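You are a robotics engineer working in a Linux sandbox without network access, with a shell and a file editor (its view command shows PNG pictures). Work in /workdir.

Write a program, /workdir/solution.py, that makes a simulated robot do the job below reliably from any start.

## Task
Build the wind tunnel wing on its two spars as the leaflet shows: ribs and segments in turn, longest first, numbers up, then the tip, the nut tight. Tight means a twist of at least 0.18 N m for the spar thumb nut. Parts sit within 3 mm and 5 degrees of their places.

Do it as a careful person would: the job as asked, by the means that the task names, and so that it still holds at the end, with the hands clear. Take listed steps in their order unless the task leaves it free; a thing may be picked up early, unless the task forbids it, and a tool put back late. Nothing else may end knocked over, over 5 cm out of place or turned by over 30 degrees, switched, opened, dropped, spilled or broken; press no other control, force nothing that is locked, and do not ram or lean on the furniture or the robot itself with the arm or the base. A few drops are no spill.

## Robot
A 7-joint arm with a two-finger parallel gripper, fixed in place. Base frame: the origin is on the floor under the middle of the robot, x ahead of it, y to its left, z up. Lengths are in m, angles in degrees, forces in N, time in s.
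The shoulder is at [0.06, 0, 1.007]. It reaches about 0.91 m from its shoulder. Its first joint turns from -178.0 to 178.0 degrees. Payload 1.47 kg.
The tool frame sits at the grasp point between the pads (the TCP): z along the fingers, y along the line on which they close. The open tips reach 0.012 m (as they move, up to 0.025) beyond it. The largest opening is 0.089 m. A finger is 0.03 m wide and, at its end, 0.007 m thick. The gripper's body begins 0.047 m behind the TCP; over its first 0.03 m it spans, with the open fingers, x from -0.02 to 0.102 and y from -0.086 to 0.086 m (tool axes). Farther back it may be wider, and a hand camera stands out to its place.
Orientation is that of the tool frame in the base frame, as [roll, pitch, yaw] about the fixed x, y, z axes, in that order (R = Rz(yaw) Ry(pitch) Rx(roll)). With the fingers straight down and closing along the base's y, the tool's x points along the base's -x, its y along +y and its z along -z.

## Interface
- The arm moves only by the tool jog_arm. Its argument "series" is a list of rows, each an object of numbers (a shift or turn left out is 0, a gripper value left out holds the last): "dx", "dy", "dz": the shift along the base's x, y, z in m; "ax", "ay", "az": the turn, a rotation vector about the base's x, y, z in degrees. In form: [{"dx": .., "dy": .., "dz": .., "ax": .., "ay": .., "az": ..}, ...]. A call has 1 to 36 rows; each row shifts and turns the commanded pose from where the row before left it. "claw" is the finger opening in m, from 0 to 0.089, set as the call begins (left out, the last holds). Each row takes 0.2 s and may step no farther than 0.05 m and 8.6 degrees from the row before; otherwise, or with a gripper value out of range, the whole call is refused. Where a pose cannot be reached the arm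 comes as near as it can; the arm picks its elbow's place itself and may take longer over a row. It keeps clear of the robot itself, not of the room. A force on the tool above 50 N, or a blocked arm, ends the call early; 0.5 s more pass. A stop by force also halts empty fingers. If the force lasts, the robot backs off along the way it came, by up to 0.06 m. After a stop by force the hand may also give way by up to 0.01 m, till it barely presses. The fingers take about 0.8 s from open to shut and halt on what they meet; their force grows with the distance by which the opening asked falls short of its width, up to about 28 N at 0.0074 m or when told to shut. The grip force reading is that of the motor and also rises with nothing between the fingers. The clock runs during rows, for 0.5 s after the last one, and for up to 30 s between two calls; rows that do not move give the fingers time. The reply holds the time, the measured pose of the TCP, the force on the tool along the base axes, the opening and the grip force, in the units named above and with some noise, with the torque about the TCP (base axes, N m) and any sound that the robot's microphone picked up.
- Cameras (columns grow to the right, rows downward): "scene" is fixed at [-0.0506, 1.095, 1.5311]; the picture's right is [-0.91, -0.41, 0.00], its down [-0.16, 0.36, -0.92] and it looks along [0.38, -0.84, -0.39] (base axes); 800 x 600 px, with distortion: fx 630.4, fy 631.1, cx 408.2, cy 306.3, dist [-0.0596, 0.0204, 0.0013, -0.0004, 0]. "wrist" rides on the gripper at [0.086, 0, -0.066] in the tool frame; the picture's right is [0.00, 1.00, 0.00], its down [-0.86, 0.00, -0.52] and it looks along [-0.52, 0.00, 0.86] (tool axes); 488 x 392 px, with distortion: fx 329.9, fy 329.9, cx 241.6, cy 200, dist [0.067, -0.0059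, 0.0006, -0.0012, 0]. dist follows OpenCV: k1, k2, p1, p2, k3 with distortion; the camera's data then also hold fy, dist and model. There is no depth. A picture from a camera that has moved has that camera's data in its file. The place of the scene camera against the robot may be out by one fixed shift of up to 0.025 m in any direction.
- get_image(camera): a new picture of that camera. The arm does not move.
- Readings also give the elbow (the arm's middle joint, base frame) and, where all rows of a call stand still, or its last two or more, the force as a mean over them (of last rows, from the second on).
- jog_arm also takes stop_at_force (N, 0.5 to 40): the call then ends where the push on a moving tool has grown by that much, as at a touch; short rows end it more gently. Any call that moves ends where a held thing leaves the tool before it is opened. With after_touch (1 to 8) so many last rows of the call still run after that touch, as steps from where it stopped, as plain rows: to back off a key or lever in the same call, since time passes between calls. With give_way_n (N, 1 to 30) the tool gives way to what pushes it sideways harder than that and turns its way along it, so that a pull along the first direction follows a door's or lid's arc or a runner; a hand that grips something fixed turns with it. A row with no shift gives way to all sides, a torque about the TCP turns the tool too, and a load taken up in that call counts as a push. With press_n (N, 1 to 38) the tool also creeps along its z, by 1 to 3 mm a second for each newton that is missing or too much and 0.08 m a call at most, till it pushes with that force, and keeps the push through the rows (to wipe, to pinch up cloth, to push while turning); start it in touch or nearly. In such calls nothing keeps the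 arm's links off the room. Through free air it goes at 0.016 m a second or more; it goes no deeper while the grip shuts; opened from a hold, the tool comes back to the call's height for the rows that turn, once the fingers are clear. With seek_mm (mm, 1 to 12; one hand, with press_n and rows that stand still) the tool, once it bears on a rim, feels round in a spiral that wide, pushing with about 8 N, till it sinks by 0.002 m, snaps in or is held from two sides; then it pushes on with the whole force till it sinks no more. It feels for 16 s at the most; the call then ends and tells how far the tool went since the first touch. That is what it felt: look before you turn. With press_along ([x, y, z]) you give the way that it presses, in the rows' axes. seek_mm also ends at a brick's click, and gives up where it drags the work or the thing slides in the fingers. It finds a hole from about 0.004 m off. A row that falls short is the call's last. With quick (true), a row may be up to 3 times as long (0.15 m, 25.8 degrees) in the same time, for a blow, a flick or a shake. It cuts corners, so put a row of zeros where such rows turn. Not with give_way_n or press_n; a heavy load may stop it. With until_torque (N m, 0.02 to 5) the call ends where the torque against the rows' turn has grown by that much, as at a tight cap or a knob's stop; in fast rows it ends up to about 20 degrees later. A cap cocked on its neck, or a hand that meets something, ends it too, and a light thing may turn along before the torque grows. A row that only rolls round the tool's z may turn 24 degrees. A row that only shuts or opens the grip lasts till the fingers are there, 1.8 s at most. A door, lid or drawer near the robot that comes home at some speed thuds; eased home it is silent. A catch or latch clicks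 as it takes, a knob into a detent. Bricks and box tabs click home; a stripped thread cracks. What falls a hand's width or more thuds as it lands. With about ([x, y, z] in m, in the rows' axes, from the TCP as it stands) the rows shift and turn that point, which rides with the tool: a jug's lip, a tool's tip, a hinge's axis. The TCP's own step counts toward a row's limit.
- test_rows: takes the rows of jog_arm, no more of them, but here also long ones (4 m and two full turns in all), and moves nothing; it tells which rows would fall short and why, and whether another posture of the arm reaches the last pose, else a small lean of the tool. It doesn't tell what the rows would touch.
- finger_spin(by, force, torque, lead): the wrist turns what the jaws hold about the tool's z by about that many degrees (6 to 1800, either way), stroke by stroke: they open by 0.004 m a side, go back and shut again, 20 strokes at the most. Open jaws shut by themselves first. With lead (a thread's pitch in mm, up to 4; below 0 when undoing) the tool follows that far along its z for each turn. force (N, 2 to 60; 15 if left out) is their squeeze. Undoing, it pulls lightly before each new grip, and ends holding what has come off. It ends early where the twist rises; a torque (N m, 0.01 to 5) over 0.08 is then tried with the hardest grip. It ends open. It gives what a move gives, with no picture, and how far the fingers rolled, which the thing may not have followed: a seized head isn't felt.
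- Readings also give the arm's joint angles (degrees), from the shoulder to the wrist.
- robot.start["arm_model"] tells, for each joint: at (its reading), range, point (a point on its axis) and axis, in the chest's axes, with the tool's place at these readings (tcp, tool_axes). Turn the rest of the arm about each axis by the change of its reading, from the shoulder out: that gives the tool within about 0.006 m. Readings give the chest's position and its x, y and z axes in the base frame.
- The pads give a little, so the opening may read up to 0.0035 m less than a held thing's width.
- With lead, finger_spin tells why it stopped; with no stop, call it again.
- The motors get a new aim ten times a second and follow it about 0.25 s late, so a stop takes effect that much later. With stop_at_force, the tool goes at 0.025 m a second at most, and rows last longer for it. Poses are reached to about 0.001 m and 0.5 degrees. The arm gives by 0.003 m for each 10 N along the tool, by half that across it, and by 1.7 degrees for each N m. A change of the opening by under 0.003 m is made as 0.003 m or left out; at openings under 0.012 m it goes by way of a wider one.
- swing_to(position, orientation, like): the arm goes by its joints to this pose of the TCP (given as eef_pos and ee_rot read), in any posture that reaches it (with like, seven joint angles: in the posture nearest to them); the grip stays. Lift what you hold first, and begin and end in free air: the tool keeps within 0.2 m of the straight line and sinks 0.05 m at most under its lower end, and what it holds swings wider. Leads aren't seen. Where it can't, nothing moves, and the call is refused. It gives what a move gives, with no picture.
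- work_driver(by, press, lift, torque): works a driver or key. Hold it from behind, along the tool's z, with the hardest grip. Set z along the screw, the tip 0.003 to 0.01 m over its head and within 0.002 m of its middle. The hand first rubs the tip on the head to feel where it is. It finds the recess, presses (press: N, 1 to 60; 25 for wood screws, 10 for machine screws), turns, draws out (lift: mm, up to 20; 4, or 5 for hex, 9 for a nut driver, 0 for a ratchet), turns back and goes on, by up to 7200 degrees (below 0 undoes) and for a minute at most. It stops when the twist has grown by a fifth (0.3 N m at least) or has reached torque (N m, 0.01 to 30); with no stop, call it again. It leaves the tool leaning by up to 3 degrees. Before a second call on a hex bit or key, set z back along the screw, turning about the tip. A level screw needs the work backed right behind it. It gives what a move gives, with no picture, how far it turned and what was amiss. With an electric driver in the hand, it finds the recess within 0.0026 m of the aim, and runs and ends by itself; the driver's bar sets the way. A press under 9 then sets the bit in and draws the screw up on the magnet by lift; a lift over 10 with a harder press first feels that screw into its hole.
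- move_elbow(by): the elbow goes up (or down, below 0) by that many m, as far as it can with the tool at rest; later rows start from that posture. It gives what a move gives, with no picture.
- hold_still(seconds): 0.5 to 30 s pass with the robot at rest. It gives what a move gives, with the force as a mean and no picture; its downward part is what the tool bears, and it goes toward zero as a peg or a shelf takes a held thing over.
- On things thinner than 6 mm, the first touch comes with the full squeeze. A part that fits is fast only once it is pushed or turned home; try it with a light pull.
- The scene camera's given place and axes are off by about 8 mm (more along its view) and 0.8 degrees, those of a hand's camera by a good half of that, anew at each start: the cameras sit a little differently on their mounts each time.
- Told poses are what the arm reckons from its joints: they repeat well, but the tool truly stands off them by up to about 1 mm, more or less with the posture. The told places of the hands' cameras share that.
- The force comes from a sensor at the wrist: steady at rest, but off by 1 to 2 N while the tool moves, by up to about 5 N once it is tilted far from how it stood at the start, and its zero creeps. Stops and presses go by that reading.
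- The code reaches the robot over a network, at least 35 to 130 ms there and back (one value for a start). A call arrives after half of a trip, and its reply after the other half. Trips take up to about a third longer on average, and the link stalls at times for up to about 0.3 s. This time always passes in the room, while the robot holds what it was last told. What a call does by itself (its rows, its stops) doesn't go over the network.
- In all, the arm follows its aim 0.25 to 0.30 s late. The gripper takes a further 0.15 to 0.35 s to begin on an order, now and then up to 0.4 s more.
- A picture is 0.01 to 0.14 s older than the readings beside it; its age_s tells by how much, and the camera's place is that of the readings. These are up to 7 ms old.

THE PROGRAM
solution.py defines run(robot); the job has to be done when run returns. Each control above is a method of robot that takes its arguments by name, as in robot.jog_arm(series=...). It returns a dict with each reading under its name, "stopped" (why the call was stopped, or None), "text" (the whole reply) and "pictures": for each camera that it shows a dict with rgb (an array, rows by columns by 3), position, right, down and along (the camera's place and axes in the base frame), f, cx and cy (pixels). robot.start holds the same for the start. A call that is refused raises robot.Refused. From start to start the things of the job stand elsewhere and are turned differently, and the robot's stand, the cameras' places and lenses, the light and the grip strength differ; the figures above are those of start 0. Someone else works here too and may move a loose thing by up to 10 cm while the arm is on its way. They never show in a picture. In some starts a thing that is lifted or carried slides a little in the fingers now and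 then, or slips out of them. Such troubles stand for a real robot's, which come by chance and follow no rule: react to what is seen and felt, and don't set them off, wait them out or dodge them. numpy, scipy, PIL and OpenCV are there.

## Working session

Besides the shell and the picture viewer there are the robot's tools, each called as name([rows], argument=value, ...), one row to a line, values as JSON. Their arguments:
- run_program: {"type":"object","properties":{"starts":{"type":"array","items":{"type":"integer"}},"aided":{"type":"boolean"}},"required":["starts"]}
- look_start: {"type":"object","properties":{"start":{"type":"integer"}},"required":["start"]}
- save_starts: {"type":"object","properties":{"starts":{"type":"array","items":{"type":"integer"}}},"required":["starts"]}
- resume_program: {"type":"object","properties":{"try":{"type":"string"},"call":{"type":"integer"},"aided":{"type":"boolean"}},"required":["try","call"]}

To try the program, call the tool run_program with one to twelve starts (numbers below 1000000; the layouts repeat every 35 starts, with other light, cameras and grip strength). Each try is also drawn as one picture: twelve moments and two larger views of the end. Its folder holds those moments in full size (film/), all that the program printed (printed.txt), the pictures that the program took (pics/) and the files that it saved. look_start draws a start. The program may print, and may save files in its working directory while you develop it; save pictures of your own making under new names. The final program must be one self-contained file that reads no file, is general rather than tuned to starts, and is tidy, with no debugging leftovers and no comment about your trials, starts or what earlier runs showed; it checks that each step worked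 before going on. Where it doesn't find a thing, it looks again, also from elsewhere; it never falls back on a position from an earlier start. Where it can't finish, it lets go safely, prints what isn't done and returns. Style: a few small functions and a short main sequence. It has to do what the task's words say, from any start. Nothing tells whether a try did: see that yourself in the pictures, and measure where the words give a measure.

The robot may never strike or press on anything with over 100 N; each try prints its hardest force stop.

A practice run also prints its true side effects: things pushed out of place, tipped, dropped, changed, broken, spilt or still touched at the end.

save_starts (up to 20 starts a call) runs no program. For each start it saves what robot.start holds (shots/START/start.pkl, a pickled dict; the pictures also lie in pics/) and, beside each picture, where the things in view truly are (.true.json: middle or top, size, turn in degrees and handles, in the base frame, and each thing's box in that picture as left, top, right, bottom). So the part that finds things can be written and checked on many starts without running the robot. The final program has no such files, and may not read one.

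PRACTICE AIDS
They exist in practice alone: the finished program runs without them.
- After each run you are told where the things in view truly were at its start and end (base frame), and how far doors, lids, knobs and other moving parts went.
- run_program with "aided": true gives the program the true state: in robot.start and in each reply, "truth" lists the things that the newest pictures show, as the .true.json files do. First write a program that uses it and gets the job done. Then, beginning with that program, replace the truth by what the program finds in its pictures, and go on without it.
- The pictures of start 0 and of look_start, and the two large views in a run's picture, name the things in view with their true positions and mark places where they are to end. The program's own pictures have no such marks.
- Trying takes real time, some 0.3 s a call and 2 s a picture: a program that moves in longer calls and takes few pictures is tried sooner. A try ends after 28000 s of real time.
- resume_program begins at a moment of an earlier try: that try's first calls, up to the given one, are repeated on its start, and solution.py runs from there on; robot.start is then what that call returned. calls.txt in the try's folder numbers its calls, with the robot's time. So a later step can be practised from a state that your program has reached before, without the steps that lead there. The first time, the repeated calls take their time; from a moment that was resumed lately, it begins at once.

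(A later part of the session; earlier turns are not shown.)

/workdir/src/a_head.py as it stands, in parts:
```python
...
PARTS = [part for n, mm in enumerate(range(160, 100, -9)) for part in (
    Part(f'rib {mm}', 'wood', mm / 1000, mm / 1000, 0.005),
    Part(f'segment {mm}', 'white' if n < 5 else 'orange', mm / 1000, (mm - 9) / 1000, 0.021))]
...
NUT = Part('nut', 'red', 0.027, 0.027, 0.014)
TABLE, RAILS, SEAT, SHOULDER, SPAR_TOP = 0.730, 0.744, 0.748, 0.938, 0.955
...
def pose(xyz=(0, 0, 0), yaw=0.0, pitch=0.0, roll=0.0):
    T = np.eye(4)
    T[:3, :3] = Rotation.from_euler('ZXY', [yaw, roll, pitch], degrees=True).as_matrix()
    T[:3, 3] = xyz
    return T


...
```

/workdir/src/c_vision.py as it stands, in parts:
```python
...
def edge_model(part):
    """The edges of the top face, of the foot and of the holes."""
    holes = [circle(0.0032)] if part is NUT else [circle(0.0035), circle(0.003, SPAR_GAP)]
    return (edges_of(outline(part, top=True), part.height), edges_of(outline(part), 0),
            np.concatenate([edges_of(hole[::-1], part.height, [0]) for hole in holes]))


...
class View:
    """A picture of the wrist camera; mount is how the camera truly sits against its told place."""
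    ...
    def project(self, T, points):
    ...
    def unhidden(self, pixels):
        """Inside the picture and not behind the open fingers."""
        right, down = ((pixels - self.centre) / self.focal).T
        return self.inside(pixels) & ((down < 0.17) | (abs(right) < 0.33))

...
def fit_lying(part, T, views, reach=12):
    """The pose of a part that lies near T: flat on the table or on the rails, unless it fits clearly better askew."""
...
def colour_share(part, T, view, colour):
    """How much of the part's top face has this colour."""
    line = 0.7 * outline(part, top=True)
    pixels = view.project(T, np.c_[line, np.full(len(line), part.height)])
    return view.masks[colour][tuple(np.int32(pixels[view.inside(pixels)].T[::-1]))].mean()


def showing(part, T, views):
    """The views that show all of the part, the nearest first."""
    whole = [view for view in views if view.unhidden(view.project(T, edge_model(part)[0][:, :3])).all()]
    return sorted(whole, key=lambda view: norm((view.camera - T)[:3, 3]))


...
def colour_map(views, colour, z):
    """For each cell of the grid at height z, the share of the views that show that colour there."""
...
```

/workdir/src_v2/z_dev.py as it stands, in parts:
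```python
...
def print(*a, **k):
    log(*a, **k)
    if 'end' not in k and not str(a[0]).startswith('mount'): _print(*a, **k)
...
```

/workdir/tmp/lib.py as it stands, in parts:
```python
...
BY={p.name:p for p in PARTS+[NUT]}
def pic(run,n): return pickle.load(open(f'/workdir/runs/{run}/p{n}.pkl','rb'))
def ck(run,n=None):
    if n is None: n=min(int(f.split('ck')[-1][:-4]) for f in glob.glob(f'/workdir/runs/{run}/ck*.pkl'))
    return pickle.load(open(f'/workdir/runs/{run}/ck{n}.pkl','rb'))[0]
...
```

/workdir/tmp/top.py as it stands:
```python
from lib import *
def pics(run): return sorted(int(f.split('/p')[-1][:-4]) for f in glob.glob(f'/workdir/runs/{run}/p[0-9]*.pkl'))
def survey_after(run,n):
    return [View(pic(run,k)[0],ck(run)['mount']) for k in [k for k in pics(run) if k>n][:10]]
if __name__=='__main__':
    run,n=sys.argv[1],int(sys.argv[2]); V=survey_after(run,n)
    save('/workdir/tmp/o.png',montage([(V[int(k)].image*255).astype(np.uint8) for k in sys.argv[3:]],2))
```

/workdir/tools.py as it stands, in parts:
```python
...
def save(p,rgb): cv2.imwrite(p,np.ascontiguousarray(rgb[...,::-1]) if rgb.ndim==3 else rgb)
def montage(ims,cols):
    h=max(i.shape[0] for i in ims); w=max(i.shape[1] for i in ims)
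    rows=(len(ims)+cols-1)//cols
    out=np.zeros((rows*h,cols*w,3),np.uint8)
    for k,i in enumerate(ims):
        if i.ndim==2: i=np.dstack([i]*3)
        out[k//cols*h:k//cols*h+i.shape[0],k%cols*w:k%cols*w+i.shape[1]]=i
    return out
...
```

run_program(starts=[211,224,210,218,226,241,243,213,214,215])

```text
start 211: the program ran to its end; ended at 1807 s after 1012 calls; force stops 0; side effects: none; picture: runs/029_start211/film.png
truly, at the start (base frame, m): first wing rib middle [0.483, 0.133, 0.746], turned 5.0 degrees; first wing segment middle [0.491, -0.255, 0.74], turned 5.0 degrees; second wing rib middle [0.473, 0.251, 0.746], turned 5.0 degrees; second wing segment middle [0.465, -0.527, 0.741], turned 25.0 degrees; third wing rib middle [0.498, -0.043, 0.746], turned 5.0 degrees; third wing segment middle [0.648, -0.438, 0.74], turned -140.0 degrees; fourth wing rib middle [0.488, 0.075, 0.746], turned 5.0 degrees; fourth wing segment middle [0.501, -0.614, 0.74], turned 5.0 degrees; fifth wing rib middle [0.503, -0.102, 0.746], turned 5.0 degrees; fifth wing segment middle [0.654, -0.298, 0.74], turned -177.0 degrees; sixth wing rib middle [0.493, 0.016, 0.746], turned 5.0 degrees; sixth wing segment middle [0.489, -0.398, 0.74], turned 172.0 degrees; seventh wing rib middle [0.478, 0.192, 0.746], turned 5.0 degrees; seventh wing segment middle [0.495, -0.335, 0.74], turned -7.0 degrees; wing tip middle [0.517, -0.168, 0.736], turned 14.0 degrees; spar thumb nut middle [0.385, -0.165, 0.737], turned 170.0 degrees
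truly, at the end (base frame, m): first wing rib middle [0.651, -0.171, 0.75], turned -89.0 degrees; first wing segment middle [0.651, -0.171, 0.763], turned -89.0 degrees; second wing rib middle [0.65, -0.168, 0.776], turned -92.0 degrees; second wing segment middle [0.651, -0.168, 0.789], turned -89.0 degrees; third wing rib middle [0.651, -0.166, 0.802], turned -91.0 degrees; third wing segment middle [0.65, -0.167, 0.815], turned -90.0 degrees; fourth wing rib middle [0.651, -0.164, 0.828], turned -89.0 degrees; fourth wing segment middle [0.65, -0.164, 0.841], turned -90.0 degrees; fifth wing rib middle [0.651, -0.162, 0.854], turned -90.0 degrees; fifth wing segment middle [0.651, -0.162, 0.867], turned -91.0 degrees; sixth wing rib middle [0.651, -0.16, 0.88], turned -92.0 degrees; sixth wing segment middle [0.651, -0.16, 0.893], turned -90.0 degrees; seventh wing rib middle [0.651, -0.158, 0.906], turned -90.0 degrees; seventh wing segment middle [0.651, -0.158, 0.919], turned -90.0 degrees; wing tip middle [0.651, -0.156, 0.935], turned -90.0 degrees; spar thumb nut middle [0.651, -0.135, 0.948], turned -118.0 degrees
segment 142: it is no longer where it was
segment 124: it does not go onto the spars
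rib 115: it is not to be seen

start 224: the program ran to its end; ended at 1366 s after 799 calls; force stops 0; side effects: none; picture: runs/029_start224/film.png
truly, at the start (base frame, m): first wing rib middle [0.574, 0.249, 0.746], turned 3.0 degrees; first wing segment middle [0.617, -0.153, 0.74], turned -175.0 degrees; second wing rib middle [0.568, 0.367, 0.746], turned 3.0 degrees; second wing segment middle [0.627, -0.371, 0.741], turned -1.0 degrees; third wing rib middle [0.582, 0.072, 0.746], turned 3.0 degrees; third wing segment middle [0.565, -0.239, 0.74], turned 10.0 degrees; fourth wing rib middle [0.577, 0.19, 0.746], turned 3.0 degrees; fourth wing segment middle [0.534, -0.439, 0.74], turned -18.0 degrees; fifth wing rib middle [0.585, 0.014, 0.746], turned 3.0 degrees; fifth wing segment middle [0.574, -0.089, 0.741], turned -8.0 degrees; sixth wing rib middle [0.579, 0.131, 0.746], turned 3.0 degrees; sixth wing segment middle [0.715, -0.269, 0.74], turned 149.0 degrees; seventh wing rib middle [0.571, 0.308, 0.746], turned 3.0 degrees; seventh wing segment middle [0.538, -0.319, 0.74], turned 7.0 degrees; wing tip middle [0.738, 0.151, 0.736], turned -53.0 degrees; spar thumb nut middle [0.759, -0.191, 0.737], turned -115.0 degrees
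truly, at the end (base frame, m): first wing rib middle [0.751, -0.02, 0.75], turned -91.0 degrees; first wing segment middle [0.751, -0.02, 0.763], turned -90.0 degrees; second wing rib middle [0.75, -0.018, 0.776], turned -90.0 degrees; second wing segment middle [0.751, -0.018, 0.789], turned -90.0 degrees; third wing rib middle [0.751, -0.016, 0.802], turned -90.0 degrees; third wing segment middle [0.751, -0.016, 0.815], turned -90.0 degrees; fourth wing rib middle [0.751, -0.014, 0.828], turned -90.0 degrees; fourth wing segment middle [0.751, -0.014, 0.841], turned -90.0 degrees; fifth wing rib middle [0.751, -0.012, 0.854], turned -90.0 degrees; fifth wing segment middle [0.751, -0.012, 0.867], turned -90.0 degrees; sixth wing rib middle [0.752, -0.01, 0.88], turned -90.0 degrees; sixth wing segment middle [0.751, -0.01, 0.893], turned -90.0 degrees; seventh wing rib middle [0.751, -0.008, 0.906], turned -90.0 degrees; seventh wing segment middle [0.751, -0.008, 0.919], turned -90.0 degrees; wing tip middle [0.751, -0.006, 0.935], turned -90.0 degrees; spar thumb nut middle [0.751, 0.015, 0.948], turned 0.0 degrees
segment 151: it is no longer where it was

start 210: the program ran to its end; ended at 1557 s after 850 calls; force stops 0; side effects: none; picture: runs/029_start210/film.png
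truly, at the start (base frame, m): first wing rib middle [0.607, 0.303, 0.746], turned -2.0 degrees; first wing segment middle [0.543, -0.254, 0.74], turned -77.0 degrees; second wing rib middle [0.611, 0.42, 0.746], turned -2.0 degrees; second wing segment middle [0.74, -0.109, 0.741], turned 166.0 degrees; third wing rib middle [0.6, 0.126, 0.746], turned -2.0 degrees; third wing segment middle [0.747, -0.189, 0.74], turned -6.0 degrees; fourth wing rib middle [0.605, 0.244, 0.746], turned -2.0 degrees; fourth wing segment middle [0.646, -0.382, 0.74], turned -1.0 degrees; fifth wing rib middle [0.598, 0.067, 0.746], turned -2.0 degrees; fifth wing segment middle [0.56, -0.012, 0.741], turned 21.0 degrees; sixth wing rib middle [0.602, 0.185, 0.746], turned -2.0 degrees; sixth wing segment middle [0.632, -0.265, 0.74], turned 97.0 degrees; seventh wing rib middle [0.609, 0.361, 0.746], turned -2.0 degrees; seventh wing segment middle [0.778, -0.312, 0.74], turned -80.0 degrees; wing tip middle [0.479, 0.17, 0.736], turned -107.0 degrees; spar thumb nut middle [0.487, -0.097, 0.737], turned -109.0 degrees
truly, at the end (base frame, m): first wing rib middle [0.751, 0.03, 0.75], turned -91.0 degrees; first wing segment middle [0.751, 0.03, 0.763], turned -91.0 degrees; second wing rib middle [0.751, 0.032, 0.776], turned -91.0 degrees; second wing segment middle [0.751, 0.031, 0.789], turned -90.0 degrees; third wing rib middle [0.751, 0.034, 0.802], turned -89.0 degrees; third wing segment middle [0.751, 0.034, 0.815], turned -89.0 degrees; fourth wing rib middle [0.751, 0.036, 0.828], turned -89.0 degrees; fourth wing segment middle [0.751, 0.036, 0.841], turned -89.0 degrees; fifth wing rib middle [0.751, 0.038, 0.854], turned -89.0 degrees; fifth wing segment middle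 [0.751, 0.037, 0.867], turned -90.0 degrees; sixth wing rib middle [0.751, 0.039, 0.88], turned -90.0 degrees; sixth wing segment middle [0.751, 0.039, 0.893], turned -90.0 degrees; seventh wing rib middle [0.751, 0.042, 0.906], turned -89.0 degrees; seventh wing segment middle [0.751, 0.042, 0.919], turned -89.0 degrees; wing tip middle [0.751, 0.044, 0.935], turned -90.0 degrees; spar thumb nut middle [0.751, 0.065, 0.948], turned -38.0 degrees
segment 133: it is no longer where it was

start 218: the program ran to its end; ended at 1684 s after 933 calls; force stops 0; side effects: none; picture: runs/029_start218/film.png
truly, at the start (base frame, m): first wing rib middle [0.563, 0.137, 0.746], turned 2.0 degrees; first wing segment middle [0.64, -0.29, 0.74], turned 4.0 degrees; second wing rib middle [0.559, 0.255, 0.746], turned 2.0 degrees; second wing segment middle [0.681, -0.553, 0.741], turned -73.0 degrees; third wing rib middle [0.57, -0.04, 0.746], turned 2.0 degrees; third wing segment middle [0.509, -0.361, 0.74], turned -14.0 degrees; fourth wing rib middle [0.566, 0.078, 0.746], turned 2.0 degrees; fourth wing segment middle [0.513, -0.559, 0.74], turned -176.0 degrees; fifth wing rib middle [0.573, -0.099, 0.746], turned 2.0 degrees; fifth wing segment middle [0.525, -0.226, 0.741], turned 1.0 degrees; sixth wing rib middle [0.568, 0.019, 0.746], turned 2.0 degrees; sixth wing segment middle [0.532, -0.448, 0.74], turned 1.0 degrees; seventh wing rib middle [0.561, 0.196, 0.746], turned 2.0 degrees; seventh wing segment middle [0.662, -0.375, 0.74], turned 139.0 degrees; wing tip middle [0.479, -0.168, 0.736], turned -179.0 degrees; spar thumb nut middle [0.464, -0.505, 0.737], turned 4.0 degrees
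truly, at the end (base frame, m): first wing rib middle [0.701, -0.17, 0.75], turned -91.0 degrees; first wing segment middle [0.701, -0.17, 0.763], turned -90.0 degrees; second wing rib middle [0.701, -0.168, 0.776], turned -90.0 degrees; second wing segment middle [0.701, -0.168, 0.789], turned -90.0 degrees; third wing rib middle [0.701, -0.166, 0.802], turned -90.0 degrees; third wing segment middle [0.701, -0.166, 0.815], turned -91.0 degrees; fourth wing rib middle [0.701, -0.164, 0.828], turned -92.0 degrees; fourth wing segment middle [0.701, -0.164, 0.841], turned -91.0 degrees; fifth wing rib middle [0.701, -0.162, 0.854], turned -91.0 degrees; fifth wing segment middle [0.701, -0.162, 0.867], turned -89.0 degrees; sixth wing rib middle [0.701, -0.16, 0.88], turned -89.0 degrees; sixth wing segment middle [0.701, -0.16, 0.893], turned -90.0 degrees; seventh wing rib middle [0.701, -0.159, 0.906], turned -90.0 degrees; seventh wing segment middle [0.701, -0.159, 0.919], turned -90.0 degrees; wing tip middle [0.701, -0.156, 0.935], turned -90.0 degrees; spar thumb nut middle [0.701, -0.135, 0.948], turned 100.0 degrees
segment 151: it is not to be seen
segment 151: it is not to be seen
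segment 115: the grip did not hold

start 226: the program ran to its end; ended at 1494 s after 891 calls; force stops 0; side effects: none; picture: runs/029_start226/film.png
truly, at the start (base frame, m): first wing rib middle [0.591, 0.227, 0.746], turned -3.0 degrees; first wing segment middle [0.564, -0.181, 0.74], turned 4.0 degrees; second wing rib middle [0.597, 0.345, 0.746], turned -3.0 degrees; second wing segment middle [0.581, -0.419, 0.741], turned 0.0 degrees; third wing rib middle [0.582, 0.05, 0.746], turned -3.0 degrees; third wing segment middle [0.567, -0.247, 0.74], turned 174.0 degrees; fourth wing rib middle [0.588, 0.168, 0.746], turned -3.0 degrees; fourth wing segment middle [0.649, -0.508, 0.74], turned 148.0 degrees; fifth wing rib middle [0.579, -0.009, 0.746], turned -3.0 degrees; fifth wing segment middle [0.598, -0.112, 0.74], turned 14.0 degrees; sixth wing rib middle [0.585, 0.109, 0.746], turned -3.0 degrees; sixth wing segment middle [0.591, -0.317, 0.74], turned -6.0 degrees; seventh wing rib middle [0.594, 0.286, 0.746], turned -3.0 degrees; seventh wing segment middle [0.724, -0.354, 0.74], turned -150.0 degrees; wing tip middle [0.727, 0.057, 0.736], turned -21.0 degrees; spar thumb nut middle [0.716, -0.269, 0.737], turned 127.0 degrees
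truly, at the end (base frame, m): first wing rib middle [0.751, -0.07, 0.75], turned -89.0 degrees; first wing segment middle [0.752, -0.071, 0.763], turned -89.0 degrees; second wing rib middle [0.751, -0.068, 0.776], turned -89.0 degrees; second wing segment middle [0.752, -0.068, 0.789], turned -90.0 degrees; third wing rib middle [0.751, -0.066, 0.802], turned -90.0 degrees; third wing segment middle [0.751, -0.066, 0.815], turned -90.0 degrees; fourth wing rib middle [0.75, -0.064, 0.828], turned -92.0 degrees; fourth wing segment middle [0.751, -0.064, 0.841], turned -90.0 degrees; fifth wing rib middle [0.751, -0.062, 0.854], turned -90.0 degrees; fifth wing segment middle [0.751, -0.062, 0.867], turned -90.0 degrees; sixth wing rib middle [0.751, -0.06, 0.88], turned -90.0 degrees; sixth wing segment middle [0.751, -0.06, 0.893], turned -90.0 degrees; seventh wing rib middle [0.751, -0.059, 0.906], turned -90.0 degrees; seventh wing segment middle [0.751, -0.058, 0.919], turned -90.0 degrees; wing tip middle [0.751, -0.057, 0.935], turned -90.0 degrees; spar thumb nut middle [0.751, -0.035, 0.948], turned -152.0 degrees
segment 106: it is no longer where it was
tip: it is not to be seen
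nut: it is no longer where it was

start 241: the program ran to its end; ended at 1154 s after 722 calls; force stops 0; side effects: none; picture: runs/029_start241/film.png
truly, at the start (base frame, m): first wing rib middle [0.526, 0.133, 0.746], turned 4.0 degrees; first wing segment middle [0.528, -0.302, 0.74], turned 15.0 degrees; second wing rib middle [0.517, 0.251, 0.746], turned 4.0 degrees; second wing segment middle [0.531, -0.519, 0.741], turned 0.0 degrees; third wing rib middle [0.539, -0.044, 0.746], turned 4.0 degrees; third wing segment middle [0.596, -0.404, 0.74], turned 5.0 degrees; fourth wing rib middle [0.53, 0.074, 0.746], turned 4.0 degrees; fourth wing segment middle [0.616, -0.569, 0.74], turned 2.0 degrees; fifth wing rib middle [0.543, -0.102, 0.746], turned 4.0 degrees; fifth wing segment middle [0.544, -0.184, 0.741], turned 20.0 degrees; sixth wing rib middle [0.535, 0.015, 0.746], turned 4.0 degrees; sixth wing segment middle [0.479, -0.426, 0.74], turned 92.0 degrees; seventh wing rib middle [0.521, 0.192, 0.746], turned 4.0 degrees; seventh wing segment middle [0.504, -0.625, 0.74], turned -168.0 degrees; wing tip middle [0.726, 0.02, 0.736], turned 102.0 degrees; spar thumb nut middle [0.421, -0.055, 0.737], turned -116.0 degrees
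truly, at the end (base frame, m): first wing rib middle [0.7, -0.17, 0.75], turned -91.0 degrees; first wing segment middle [0.701, -0.17, 0.763], turned -90.0 degrees; second wing rib middle [0.701, -0.168, 0.776], turned -90.0 degrees; second wing segment middle [0.701, -0.168, 0.789], turned -90.0 degrees; third wing rib middle [0.701, -0.166, 0.802], turned -91.0 degrees; third wing segment middle [0.701, -0.166, 0.815], turned -90.0 degrees; fourth wing rib middle [0.701, -0.164, 0.828], turned -90.0 degrees; fourth wing segment middle [0.702, -0.164, 0.841], turned -90.0 degrees; fifth wing rib middle [0.701, -0.163, 0.854], turned -90.0 degrees; fifth wing segment middle [0.701, -0.162, 0.866], turned -90.0 degrees; sixth wing rib middle [0.701, -0.16, 0.879], turned -90.0 degrees; sixth wing segment middle [0.702, -0.161, 0.892], turned -90.0 degrees; seventh wing rib middle [0.701, -0.159, 0.905], turned -90.0 degrees; seventh wing segment middle [0.504, -0.625, 0.74], turned -168.0 degrees; wing tip middle [0.726, 0.02, 0.736], turned 102.0 degrees; spar thumb nut middle [0.421, -0.055, 0.737], turned -116.0 degrees
segment 106: it is not to be seen
segment 106: it is no longer where it was
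segment 106: it is not to be seen
segment 106: it is no longer where it was
segment 106: it is not to be seen
segment 106: it is no longer where it was
segment 106: it is not to be seen
segment 106: it is no longer where it was
Stopped: segment 106 could not be put on. Not done: segment 106, tip, nut.

start 243: the program ran to its end; ended at 1370 s after 784 calls; force stops 0; side effects: none; picture: runs/029_start243/film.png
truly, at the start (base frame, m): first wing rib middle [0.58, 0.29, 0.746], turned 1.0 degrees; first wing segment middle [0.594, -0.149, 0.74], turned -8.0 degrees; second wing rib middle [0.579, 0.408, 0.746], turned 1.0 degrees; second wing segment middle [0.741, -0.185, 0.741], turned 106.0 degrees; third wing rib middle [0.582, 0.113, 0.746], turned 1.0 degrees; third wing segment middle [0.588, -0.218, 0.74], turned 8.0 degrees; fourth wing rib middle [0.581, 0.231, 0.746], turned 1.0 degrees; fourth wing segment middle [0.477, -0.231, 0.74], turned 86.0 degrees; fifth wing rib middle [0.583, 0.054, 0.746], turned 1.0 degrees; fifth wing segment middle [0.611, -0.057, 0.741], turned -5.0 degrees; sixth wing rib middle [0.581, 0.172, 0.746], turned 1.0 degrees; sixth wing segment middle [0.57, -0.329, 0.74], turned 41.0 degrees; seventh wing rib middle [0.579, 0.349, 0.746], turned 1.0 degrees; seventh wing segment middle [0.77, -0.376, 0.74], turned -71.0 degrees; wing tip middle [0.541, 0.0, 0.736], turned -6.0 degrees; spar thumb nut middle [0.56, -0.412, 0.737], turned 126.0 degrees
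truly, at the end (base frame, m): first wing rib middle [0.751, -0.021, 0.75], turned -90.0 degrees; first wing segment middle [0.751, -0.021, 0.763], turned -90.0 degrees; second wing rib middle [0.752, -0.019, 0.776], turned -90.0 degrees; second wing segment middle [0.751, -0.019, 0.789], turned -90.0 degrees; third wing rib middle [0.751, -0.017, 0.802], turned -89.0 degrees; third wing segment middle [0.751, -0.016, 0.815], turned -91.0 degrees; fourth wing rib middle [0.751, -0.014, 0.828], turned -91.0 degrees; fourth wing segment middle [0.751, -0.014, 0.841], turned -91.0 degrees; fifth wing rib middle [0.751, -0.012, 0.854], turned -91.0 degrees; fifth wing segment middle [0.751, -0.012, 0.867], turned -89.0 degrees; sixth wing rib middle [0.751, -0.01, 0.88], turned -89.0 degrees; sixth wing segment middle [0.751, -0.01, 0.893], turned -89.0 degrees; seventh wing rib middle [0.751, -0.008, 0.906], turned -90.0 degrees; seventh wing segment middle [0.751, -0.009, 0.919], turned -90.0 degrees; wing tip middle [0.751, -0.007, 0.935], turned -90.0 degrees; spar thumb nut middle [0.751, 0.015, 0.948], turned -147.0 degrees
segment 142: it is no longer where it was

start 213: the program ran to its end; ended at 2866 s after 2124 calls; force stops 0; side effects: none; picture: runs/029_start213/film.png
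truly, at the start (base frame, m): first wing rib middle [0.476, 0.236, 0.746], turned -5.0 degrees; first wing segment middle [0.386, -0.277, 0.74], turned -90.0 degrees; second wing rib middle [0.486, 0.353, 0.746], turned -5.0 degrees; second wing segment middle [0.47, -0.423, 0.741], turned -1.0 degrees; third wing rib middle [0.461, 0.059, 0.746], turned -5.0 degrees; third wing segment middle [0.554, -0.282, 0.74], turned -4.0 degrees; fourth wing rib middle [0.471, 0.177, 0.746], turned -5.0 degrees; fourth wing segment middle [0.532, -0.486, 0.74], turned -174.0 degrees; fifth wing rib middle [0.456, 0.001, 0.746], turned -5.0 degrees; fifth wing segment middle [0.508, -0.154, 0.74], turned -148.0 degrees; sixth wing rib middle [0.466, 0.118, 0.746], turned -5.0 degrees; sixth wing segment middle [0.493, -0.356, 0.74], turned -6.0 degrees; seventh wing rib middle [0.481, 0.295, 0.746], turned -5.0 degrees; seventh wing segment middle [0.657, -0.418, 0.74], turned -86.0 degrees; wing tip middle [0.636, -0.2, 0.736], turned 32.0 degrees; spar thumb nut middle [0.498, -0.074, 0.737], turned 61.0 degrees
truly, at the end (base frame, m): first wing rib middle [0.651, -0.071, 0.75], turned -91.0 degrees; first wing segment middle [0.651, -0.07, 0.763], turned -89.0 degrees; second wing rib middle [0.65, -0.068, 0.776], turned -91.0 degrees; second wing segment middle [0.651, -0.068, 0.789], turned -90.0 degrees; third wing rib middle [0.651, -0.066, 0.802], turned -90.0 degrees; third wing segment middle [0.651, -0.066, 0.815], turned -90.0 degrees; fourth wing rib middle [0.651, -0.064, 0.828], turned -92.0 degrees; fourth wing segment middle [0.651, -0.064, 0.841], turned -90.0 degrees; fifth wing rib middle [0.651, -0.063, 0.854], turned -89.0 degrees; fifth wing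 segment middle [0.651, -0.062, 0.867], turned -90.0 degrees; sixth wing rib middle [0.651, -0.06, 0.88], turned -90.0 degrees; sixth wing segment middle [0.651, -0.06, 0.893], turned -90.0 degrees; seventh wing rib middle [0.651, -0.058, 0.906], turned -90.0 degrees; seventh wing segment middle [0.651, -0.058, 0.919], turned -90.0 degrees; wing tip middle [0.651, -0.056, 0.935], turned -90.0 degrees; spar thumb nut middle [0.651, -0.035, 0.948], turned 120.0 degrees
nut: it is not down tight on the tip
nut: it is not to be seen
nut: it is not to be seen
nut: it is not to be seen
nut: it is not to be seen
nut: it is not to be seen
nut: it is not to be seen
nut: it is not to be seen
Stopped: nut could not be put on. Not done: nut.

start 214: the program ran to its end; ended at 1545 s after 909 calls; force stops 0; side effects: none; picture: runs/029_start214/film.png
truly, at the start (base frame, m): first wing rib middle [0.421, 0.139, 0.746], turned -4.0 degrees; first wing segment middle [0.448, -0.276, 0.74], turned -3.0 degrees; second wing rib middle [0.43, 0.256, 0.746], turned -4.0 degrees; second wing segment middle [0.527, -0.5, 0.741], turned -176.0 degrees; third wing rib middle [0.409, -0.038, 0.746], turned -4.0 degrees; third wing segment middle [0.442, -0.405, 0.74], turned -3.0 degrees; fourth wing rib middle [0.417, 0.08, 0.746], turned -4.0 degrees; fourth wing segment middle [0.446, -0.576, 0.74], turned -8.0 degrees; fifth wing rib middle [0.405, -0.097, 0.746], turned -4.0 degrees; fifth wing segment middle [0.424, -0.209, 0.741], turned 2.0 degrees; sixth wing rib middle [0.413, 0.021, 0.746], turned -4.0 degrees; sixth wing segment middle [0.601, -0.333, 0.74], turned 115.0 degrees; seventh wing rib middle [0.426, 0.197, 0.746], turned -4.0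 degrees; seventh wing segment middle [0.497, -0.346, 0.74], turned 175.0 degrees; wing tip middle [0.406, -0.158, 0.736], turned -6.0 degrees; spar thumb nut middle [0.523, -0.196, 0.737], turned -64.0 degrees
truly, at the end (base frame, m): first wing rib middle [0.601, -0.171, 0.75], turned -91.0 degrees; first wing segment middle [0.602, -0.17, 0.763], turned -89.0 degrees; second wing rib middle [0.601, -0.168, 0.776], turned -89.0 degrees; second wing segment middle [0.601, -0.168, 0.789], turned -89.0 degrees; third wing rib middle [0.601, -0.166, 0.802], turned -89.0 degrees; third wing segment middle [0.602, -0.166, 0.815], turned -89.0 degrees; fourth wing rib middle [0.601, -0.164, 0.828], turned -89.0 degrees; fourth wing segment middle [0.602, -0.164, 0.841], turned -89.0 degrees; fifth wing rib middle [0.601, -0.162, 0.854], turned -89.0 degrees; fifth wing segment middle [0.601, -0.162, 0.867], turned -90.0 degrees; sixth wing rib middle [0.601, -0.16, 0.88], turned -90.0 degrees; sixth wing segment middle [0.601, -0.16, 0.893], turned -90.0 degrees; seventh wing rib middle [0.601, -0.158, 0.906], turned -90.0 degrees; seventh wing segment middle [0.601, -0.158, 0.919], turned -90.0 degrees; wing tip middle [0.601, -0.156, 0.935], turned -90.0 degrees; spar thumb nut middle [0.601, -0.135, 0.948], turned -46.0 degrees
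rib 106: it did not get to the spars

start 215: the program ran to its end; ended at 1085 s after 635 calls; force stops 0; side effects: none; picture: runs/029_start215/film.png
truly, at the start (base frame, m): first wing rib middle [0.544, 0.329, 0.746], turned 1.0 degrees; first wing segment middle [0.53, -0.088, 0.74], turned -3.0 degrees; second wing rib middle [0.542, 0.447, 0.746], turned 1.0 degrees; second wing segment middle [0.595, -0.327, 0.741], turned 0.0 degrees; third wing rib middle [0.548, 0.152, 0.746], turned 1.0 degrees; third wing segment middle [0.685, -0.213, 0.74], turned 49.0 degrees; fourth wing rib middle [0.546, 0.27, 0.746], turned 1.0 degrees; fourth wing segment middle [0.489, -0.392, 0.74], turned 0.0 degrees; fifth wing rib middle [0.549, 0.093, 0.746], turned 1.0 degrees; fifth wing segment middle [0.488, -0.016, 0.74], turned 10.0 degrees; sixth wing rib middle [0.547, 0.211, 0.746], turned 1.0 degrees; sixth wing segment middle [0.517, -0.23, 0.74], turned 27.0 degrees; seventh wing rib middle [0.543, 0.388, 0.746], turned 1.0 degrees; seventh wing segment middle [0.525, -0.154, 0.74], turned -13.0 degrees; wing tip middle [0.541, 0.038, 0.736], turned 1.0 degrees; spar thumb nut middle [0.73, -0.093, 0.737], turned -165.0 degrees
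truly, at the end (base frame, m): first wing rib middle [0.701, 0.03, 0.75], turned -90.0 degrees; first wing segment middle [0.701, 0.03, 0.763], turned -90.0 degrees; second wing rib middle [0.701, 0.032, 0.776], turned -90.0 degrees; second wing segment middle [0.702, 0.031, 0.789], turned -89.0 degrees; third wing rib middle [0.701, 0.033, 0.802], turned -89.0 degrees; third wing segment middle [0.701, 0.033, 0.815], turned -90.0 degrees; fourth wing rib middle [0.701, 0.035, 0.828], turned -90.0 degrees; fourth wing segment middle [0.701, 0.035, 0.841], turned -90.0 degrees; fifth wing rib middle [0.701, 0.038, 0.854], turned -90.0 degrees; fifth wing segment middle [0.701, 0.037, 0.867], turned -89.0 degrees; sixth wing rib middle [0.701, 0.039, 0.88], turned -90.0 degrees; sixth wing segment middle [0.661, -0.008, 0.75], turned -91.0 degrees; seventh wing rib middle [0.543, 0.388, 0.746], turned 1.0 degrees; seventh wing segment middle [0.525, -0.154, 0.74], turned -13.0 degrees; wing tip middle [0.541, 0.038, 0.736], turned 1.0 degrees; spar thumb nut middle [0.73, -0.093, 0.737], turned -165.0 degrees
segment 115: it did not get over the spars
segment 115: no grip reaches it
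segment 115: no grip reaches it
segment 115: no grip reaches it
segment 115: no grip reaches it
segment 115: no grip reaches it
segment 115: no grip reaches it
segment 115: no grip reaches it
Stopped: segment 115 could not be put on. Not done: segment 115, rib 106, segment 106, tip, nut.
```

```bash
cd /workdir && echo 241 && ./ev.sh 029_start241 | tail -5 | cut -c1-700; grep -a 'segment 106' runs/029_start241/log.txt | cut -c1-260 | head -12; echo 213 && ./ev.sh 029_start213 'nut' | cut -c1-1200; echo 215 && ./ev.sh 029_start215 | tail -2 | cut -c1-700
```

```text
241
rib 106 19|s0.96|s0.93|held [-0.5 0.1 0.1] [-0.1 0.2 -0.1] 0.81|B939.0|r917 903 0.78|seated -0.5 0.82 0.89 0.0|ck429 <survey>|segment 106: it is not to be seen <survey>
seg 106 [0 -6 0] -130|s0.18|segment 106: it is no longer where it was <survey>|segment 106: it is not to be seen <survey>
seg 106 [0 -6 0] -130|s0.13|segment 106: it is no longer where it was <survey>|segment 106: it is not to be seen <survey>
seg 106 [0 -6 0] -131|s0.12|segment 106: it is no longer where it was <survey>|segment 106: it is not to be seen <survey>
seg 106 [0 -6 0] -131|s0.11|segment 106: it is no longer where it was|Stopped: segment 106 could not be put on Not done: segment 106, tip, nut.
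tip 0.75 [0.75]; segment 106: it is not to be seen
tip 0.86 [0.86]; segment 106 0.8 [0.76]; nut 0.51 [0.4]; GRIP segment 106 [ 0. -6.  0.] -130
seen segment 106 [0.2791 0.4568 0.73  ] 8.5 0.18 []
segment 106: it is no longer where it was
tip 0.74 [0.74]; segment 106: it is not to be seen
tip 0.84 [0.84]; segment 106 0.8 [0.76]; nut 0.52 [0.35]; GRIP segment 106 [ 0. -6.  0.] -130
seen segment 106 [0.2759 0.4573 0.73  ] 11.5 0.13 []
segment 106: it is no longer where it was
tip 0.74 [0.65]; segment 106: it is not to be seen
tip 0.84 [0.84]; segment 106 0.79 []; nut 0.55 [0.34]; GRIP segment 106 [ 0. -6.  0.] -131
seen segment 106 [0.2831 0.4554 0.73  ] 10.43 0.12 []
segment 106: it is no longer where it was
213
nut 0|s0.78|s0.9|askew [-0.2 -2.1 -0]|held [-0.3 -0.1 -0.6] [0 1 0] 0.75|thread at 947.8|ck506 -1 2 -2 0 0 -4 -2 -1 -3 -1 3 0 -1 1 -2 0 -3 -1 -2 -2 -2 -1 -3 -2 -4 -4 -2 !729:19: torque grew by amount asked; commanded p 24s 11s !740:10: torque grew by amount asked; commanded p 24s 16s 6s 3s -7s 0s -16s -24s 2s 23s 13s !769:10: torque grew by amount asked; commanded p 24s 17s 9s 5s -5s -10s -16s -14s 5s 22s 14s !798:10: torque grew by amount asked; commanded p 23s 12s 8s 2s -4s -9s -15s -25s 4s 24s 14s !827:3: torque grew by amount asked; commanded po 5s 1s -3s -11s -14s -23s 6s 20s 15s 8s 4s -2s -10s -14s -23s 6s 20s 15s !870:10: torque grew by amount asked; commanded p 24s 17s 9s 2s -3s -7s -19s -22s 2s 20s 14s !899:10: torque grew by amount asked; commanded p 21s 14s 8s 1s -10s -12s -18s -25s 3s 21s 14s !928:10: torque grew by amount asked; commanded p 24s 12s 7s 3s -4s -8s -16s -23s 1s 21s 15s !957:10: torque grew by amount asked; commanded p 24s 15s 5s 4s -2s -7s -16s -26s 5s 25s 16s !986:10: torque grew by amount asked; commanded p 22s 17s 9s 1s -1s -11s -15s -23s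 1s 23s 14s !1015:3: torque grew by amount asked; commanded po 16s 2s -4s -12s -15s -22s 9s 24s 15s 7s 1s -4s -11s -
215
rib 115 -157|s0.97|s0.9|held [-0.6 -0.1 -0.1] [-0.1 -0.1 0.6] 0.85|B938.8|r902 879 0.69|seated -0.8 0.59 0.71 0.03|ck377
seg 115 124|s0.96|s0.91|held [-0.5 -0.1 0] [-0.1 0.1 0.2] 0.93 !394:6: held thing left tool; commanded pose is n|segment 115: it did not get over the spars <survey>|segment 115: no grip reaches it <survey>|segment 115: no grip reaches it <survey>|segment 115: no grip reaches it <survey>|segment 115: no grip reaches it <survey>|segment 115: no grip reaches it <survey>|segment 115: no grip reaches it <survey>|segment 115: no grip reaches it|Stopped: segment 115 could not be put on Not done: segment 115, rib 106, segment 106, tip, nut.
```

```bash
cd /workdir && for s in 211 218 226 214; do echo == $s; ./ev.sh 029_start$s 'not |no longer|HANGS' | cut -c1-600; done
```

```text
== 211
seg 142 [0 -30 0] 121|s0.19|segment 142: it is no longer where it was <survey>
seg 124 151|s0.91|s0.83|high road|held [-3.9 0.1 -0.6] [-0.4 -3.1 0.9] 0.65|B954.0|B954.1|B954.1|B953.8|B954.0|segment 124: it does not go onto the spars
seg 124 151|s0.92|s0.81|high road|held [0.8 -0.1 1.2] [0.1 0.3 0.3] 0.92|B939.6|r890 879 0.41|seated -7.6 0.41 0.89 0.0|ck494 <survey>|rib 115: it is not to be seen <survey>
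== 218
rib 151 -155|s0.9|s0.8|held [-0.4 0.1 1.1] [-0.1 -0.2 -0.2] 0.85|B939.5 !138: thud|r902 870 0.27|seated 2.9 0.53 0.71 0.0|ck142 <survey>|segment 151: it is not to be seen <survey>|segment 151: it is not to be seen <survey>
seg 115 134|s0.93|s0.82 !490:5: held thing left tool; commanded pose is n|segment 115: the grip did not hold <survey>
== 226
seg 106 [0 24 0] -58|s0.47|segment 106: it is no longer where it was <survey>
seg 106 [0 24 0] -58|s0.94|s0.96|held [0.2 0 -0.1] [-0.2 0 0.6] 0.89|r914 911 0.66|seated 0.8 0.65 1.0 0.0|ck509 <survey>|tip: it is not to be seen <survey>
nut [5 -11 -0] -45|s0.12|nut: it is no longer where it was <survey>
== 214
rib 106 -146|s0.93|s0.89 !444:17: held thing left tool; commanded pose is |rib 106: it did not get to the spars <survey>
```

```bash
cd /workdir/tmp && cat > miss.py <<'P'
from top import *
import sys
def first(run): return [View(pic(run,k)[0],ck(run)['mount']) for k in pics(run)[:10]]
if __name__=='__main__':
  for run,name,xy,yaw,z in [('029_start241','segment 106',(0.504,-0.625),-168,TABLE),('029_start211','rib 115',(0.493,0.016),5,RAILS),('029_start218','segment 151',(0.681,-0.553),-73,TABLE),('029_start226','tip',(0.727,0.057),-21,TABLE)]:
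    V=first(run); part=BY[name]; c=ck(run)
    print(run,name,'in first places',name in c['places'], 'missing', [p.name for p in PARTS+[NUT] if p.name not in c['places']])
    T=pose((*xy,z),yaw)@pose((-0.22*part.chord,0,0))
    print(' cover',[round(float(v.unhidden(v.project(T,edge_model(part)[0][:,:3])).mean()),2) for v in V], 'table',c['table'].round(2).tolist())
    S=showing(part,T,V)
    if S: print(' fit',fit_lying(part,T,S[:4],9)[1], [round(float(colour_share(part,T,v,part.colour)),2) for v in S])
P
python3 miss.py; cd ..; for s in 211 218 226; do grep -a -B1 'not to be seen' runs/029_start$s/log.txt | grep -av '^  ' | cut -c1-420; done
```

```text
029_start241 segment 106 in first places False missing ['segment 106']
 cover [0.0, 0.0, 0.0, 0.77, 1.0, 1.0, 0.0, 0.0, 0.0, 0.0] table [[0.41, -0.63], [0.99, 0.3]]
 fit 0.7296124965706463 [1.0, 1.0]
029_start211 rib 115 in first places False missing ['rib 160', 'rib 133', 'rib 115']
 cover [0.25, 0.93, 1.0, 0.21, 0.0, 0.0, 0.49, 1.0, 1.0, 0.0] table [[0.36, -0.63], [0.96, 0.3]]
 fit 0.9498479140559348 [0.87, 1.0, 1.0]
029_start218 segment 151 in first places False missing ['segment 151']
 cover [0.0, 0.0, 0.0, 0.0, 0.71, 0.41, 0.59, 0.0, 0.0, 0.0] table [[0.41, -0.63], [0.98, 0.3]]
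029_start226 tip in first places True missing []
 cover [0.0, 1.0, 1.0, 0.0, 0.0, 0.0, 0.0, 1.0, 1.0, 0.0] table [[0.46, -0.53], [0.97, 0.4]]
 fit 0.38162236489585644 [0.76, 1.0, 1.0, 0.63]
rib 106 0.95 [0.93]; segment 106 0.87 [0.59]; tip 0.84 []; nut 0.81 [0.78]; rib 115: it is not to be seen
rib 142 0.93 [0.93]; rib 106 0.93 [0.91]; rib 115 0.93 [0.74]; segment 124 0.92 [0.9]; segment 133 0.92 [0.75]; rib 124 0.92 [0.92]; rib 133 0.92 [0.73]; segment 142 0.89 [0.78]; segment 106 0.88 [0.83]; segment 115 0.87 [0.85]; nut 0.79 [0.41]; tip 0.63 []; segment 151: it is not to be seen
--
segment 133 0.94 [0.93]; rib 142 0.93 [0.76]; rib 106 0.92 [0.86]; rib 133 0.92 [0.86]; rib 115 0.92 [0.74]; rib 124 0.91 [0.91]; segment 142 0.91 [0.83]; segment 115 0.88 [0.87]; segment 124 0.86 [0.8]; segment 106 0.8 [0.69]; nut 0.79 [0.36]; tip 0.69 []; segment 151: it is not to be seen
nut 0.51 [0.28]; tip: it is not to be seen
```

View /workdir/runs/029_start215/film.png

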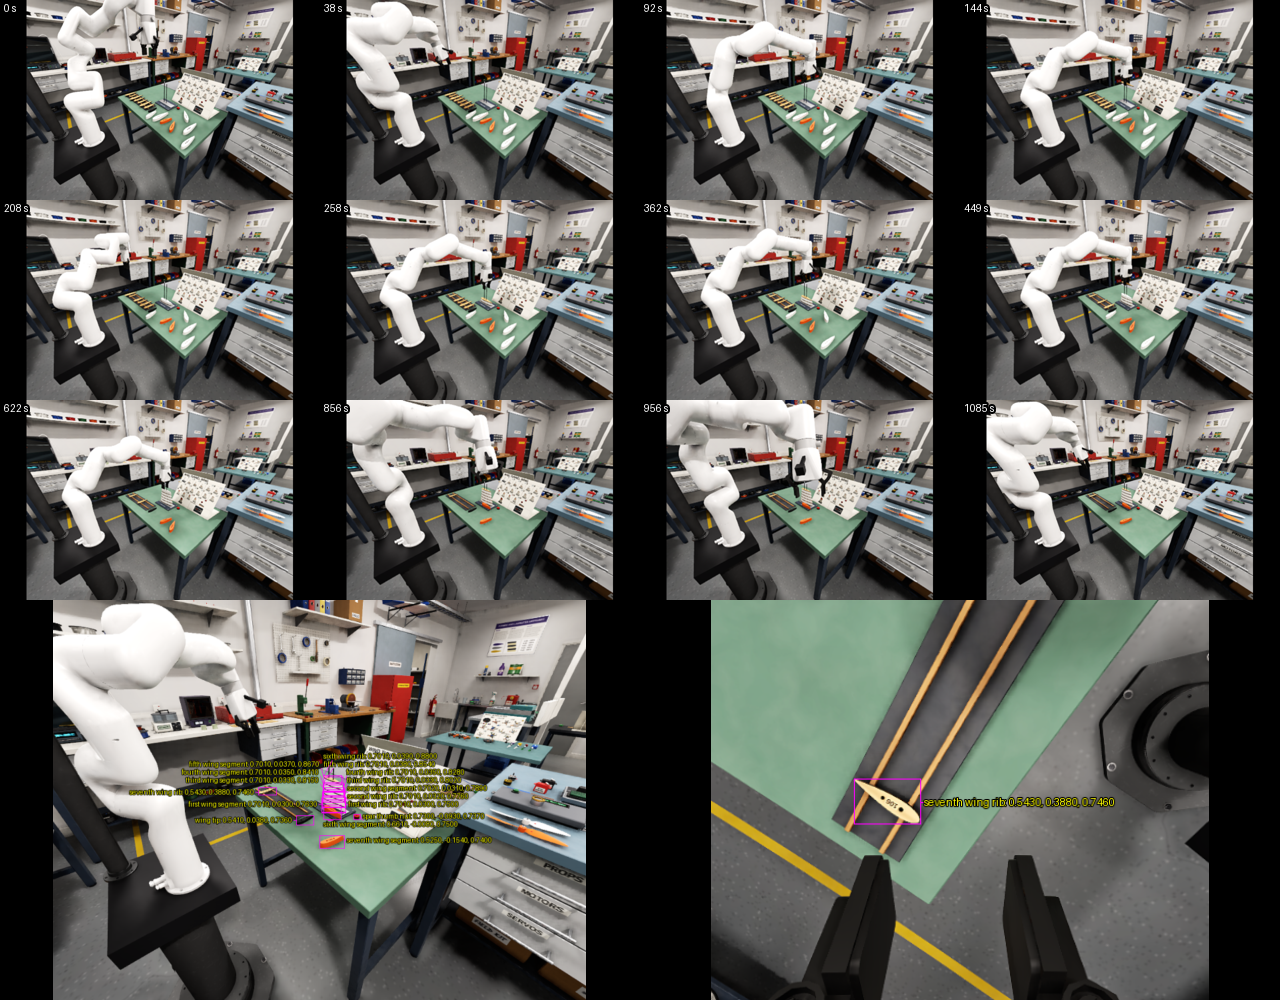

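```bash
cd /workdir/tmp && cat > m2.py <<'P'
from miss import *
ims=[]
for run,ks,col,z in [('029_start241',(4,),'orange',TABLE+0.01),('029_start211',(2,),'wood',RAILS)]:
    V=first(run)
    ims+=[(V[k].image*255).astype(np.uint8) for k in ks]
    cm=colour_map(V,col,z); im=cv2.resize(np.uint8(255*cm.T[::-1,::-1]),(488,261)); im=np.pad(im,((0,131),(0,0))); ims.append(np.dstack([im]*3))
save('/workdir/tmp/o.png',montage(ims,2))
P
python3 m2.py
```

```text
(no output)
```

View /workdir/tmp/o.png

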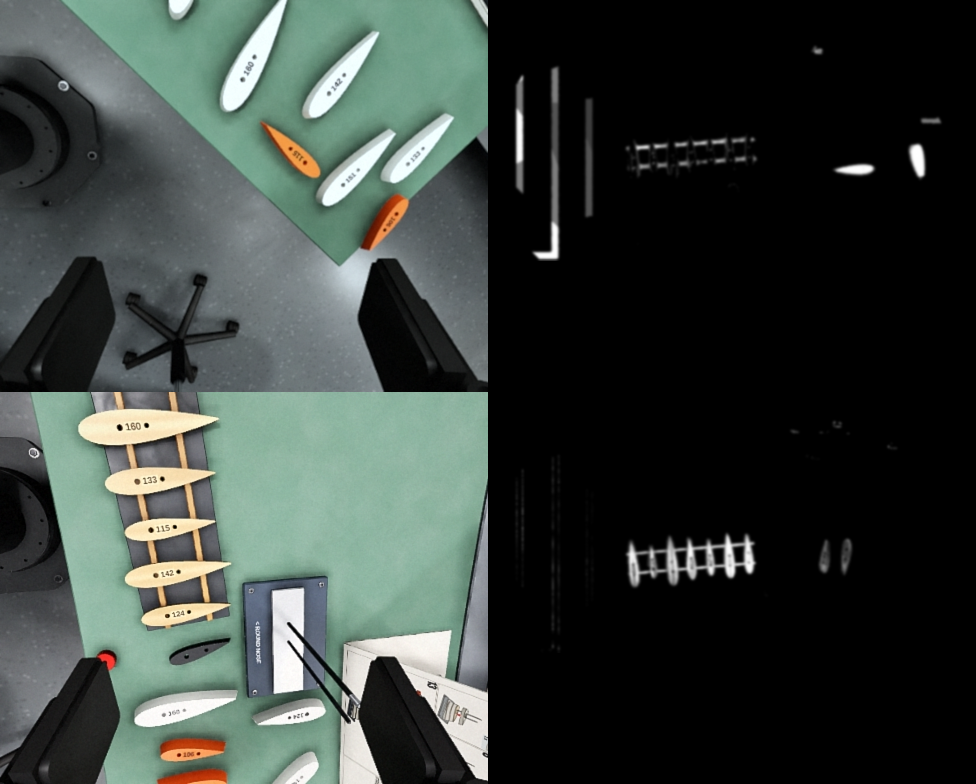

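```bash
cd /workdir/tmp && cat > m3.py <<'P'
from top import *
run='028_start29'; P=pics(run); print(P[-18:])
save('/workdir/tmp/o.png',montage([pic(run,k)[0]['rgb'] for k in P[-6:]],3))
P
python3 m3.py; cat tools.py | head -40; ls ../shots | tr '\n' ' '
```

```text
[15, 18, 21, 24, 27, 30, 34, 37, 40, 45, 48, 51, 56, 59, 75, 78, 95, 98]
0 1 10 11 12 13 14 15 16 17 18 19 2 20 21 22 23 24 25 26 27 28 29 3 30 31 32 33 34 4 5 6 7 8 9 cat: tools.py: No such file or directory
```

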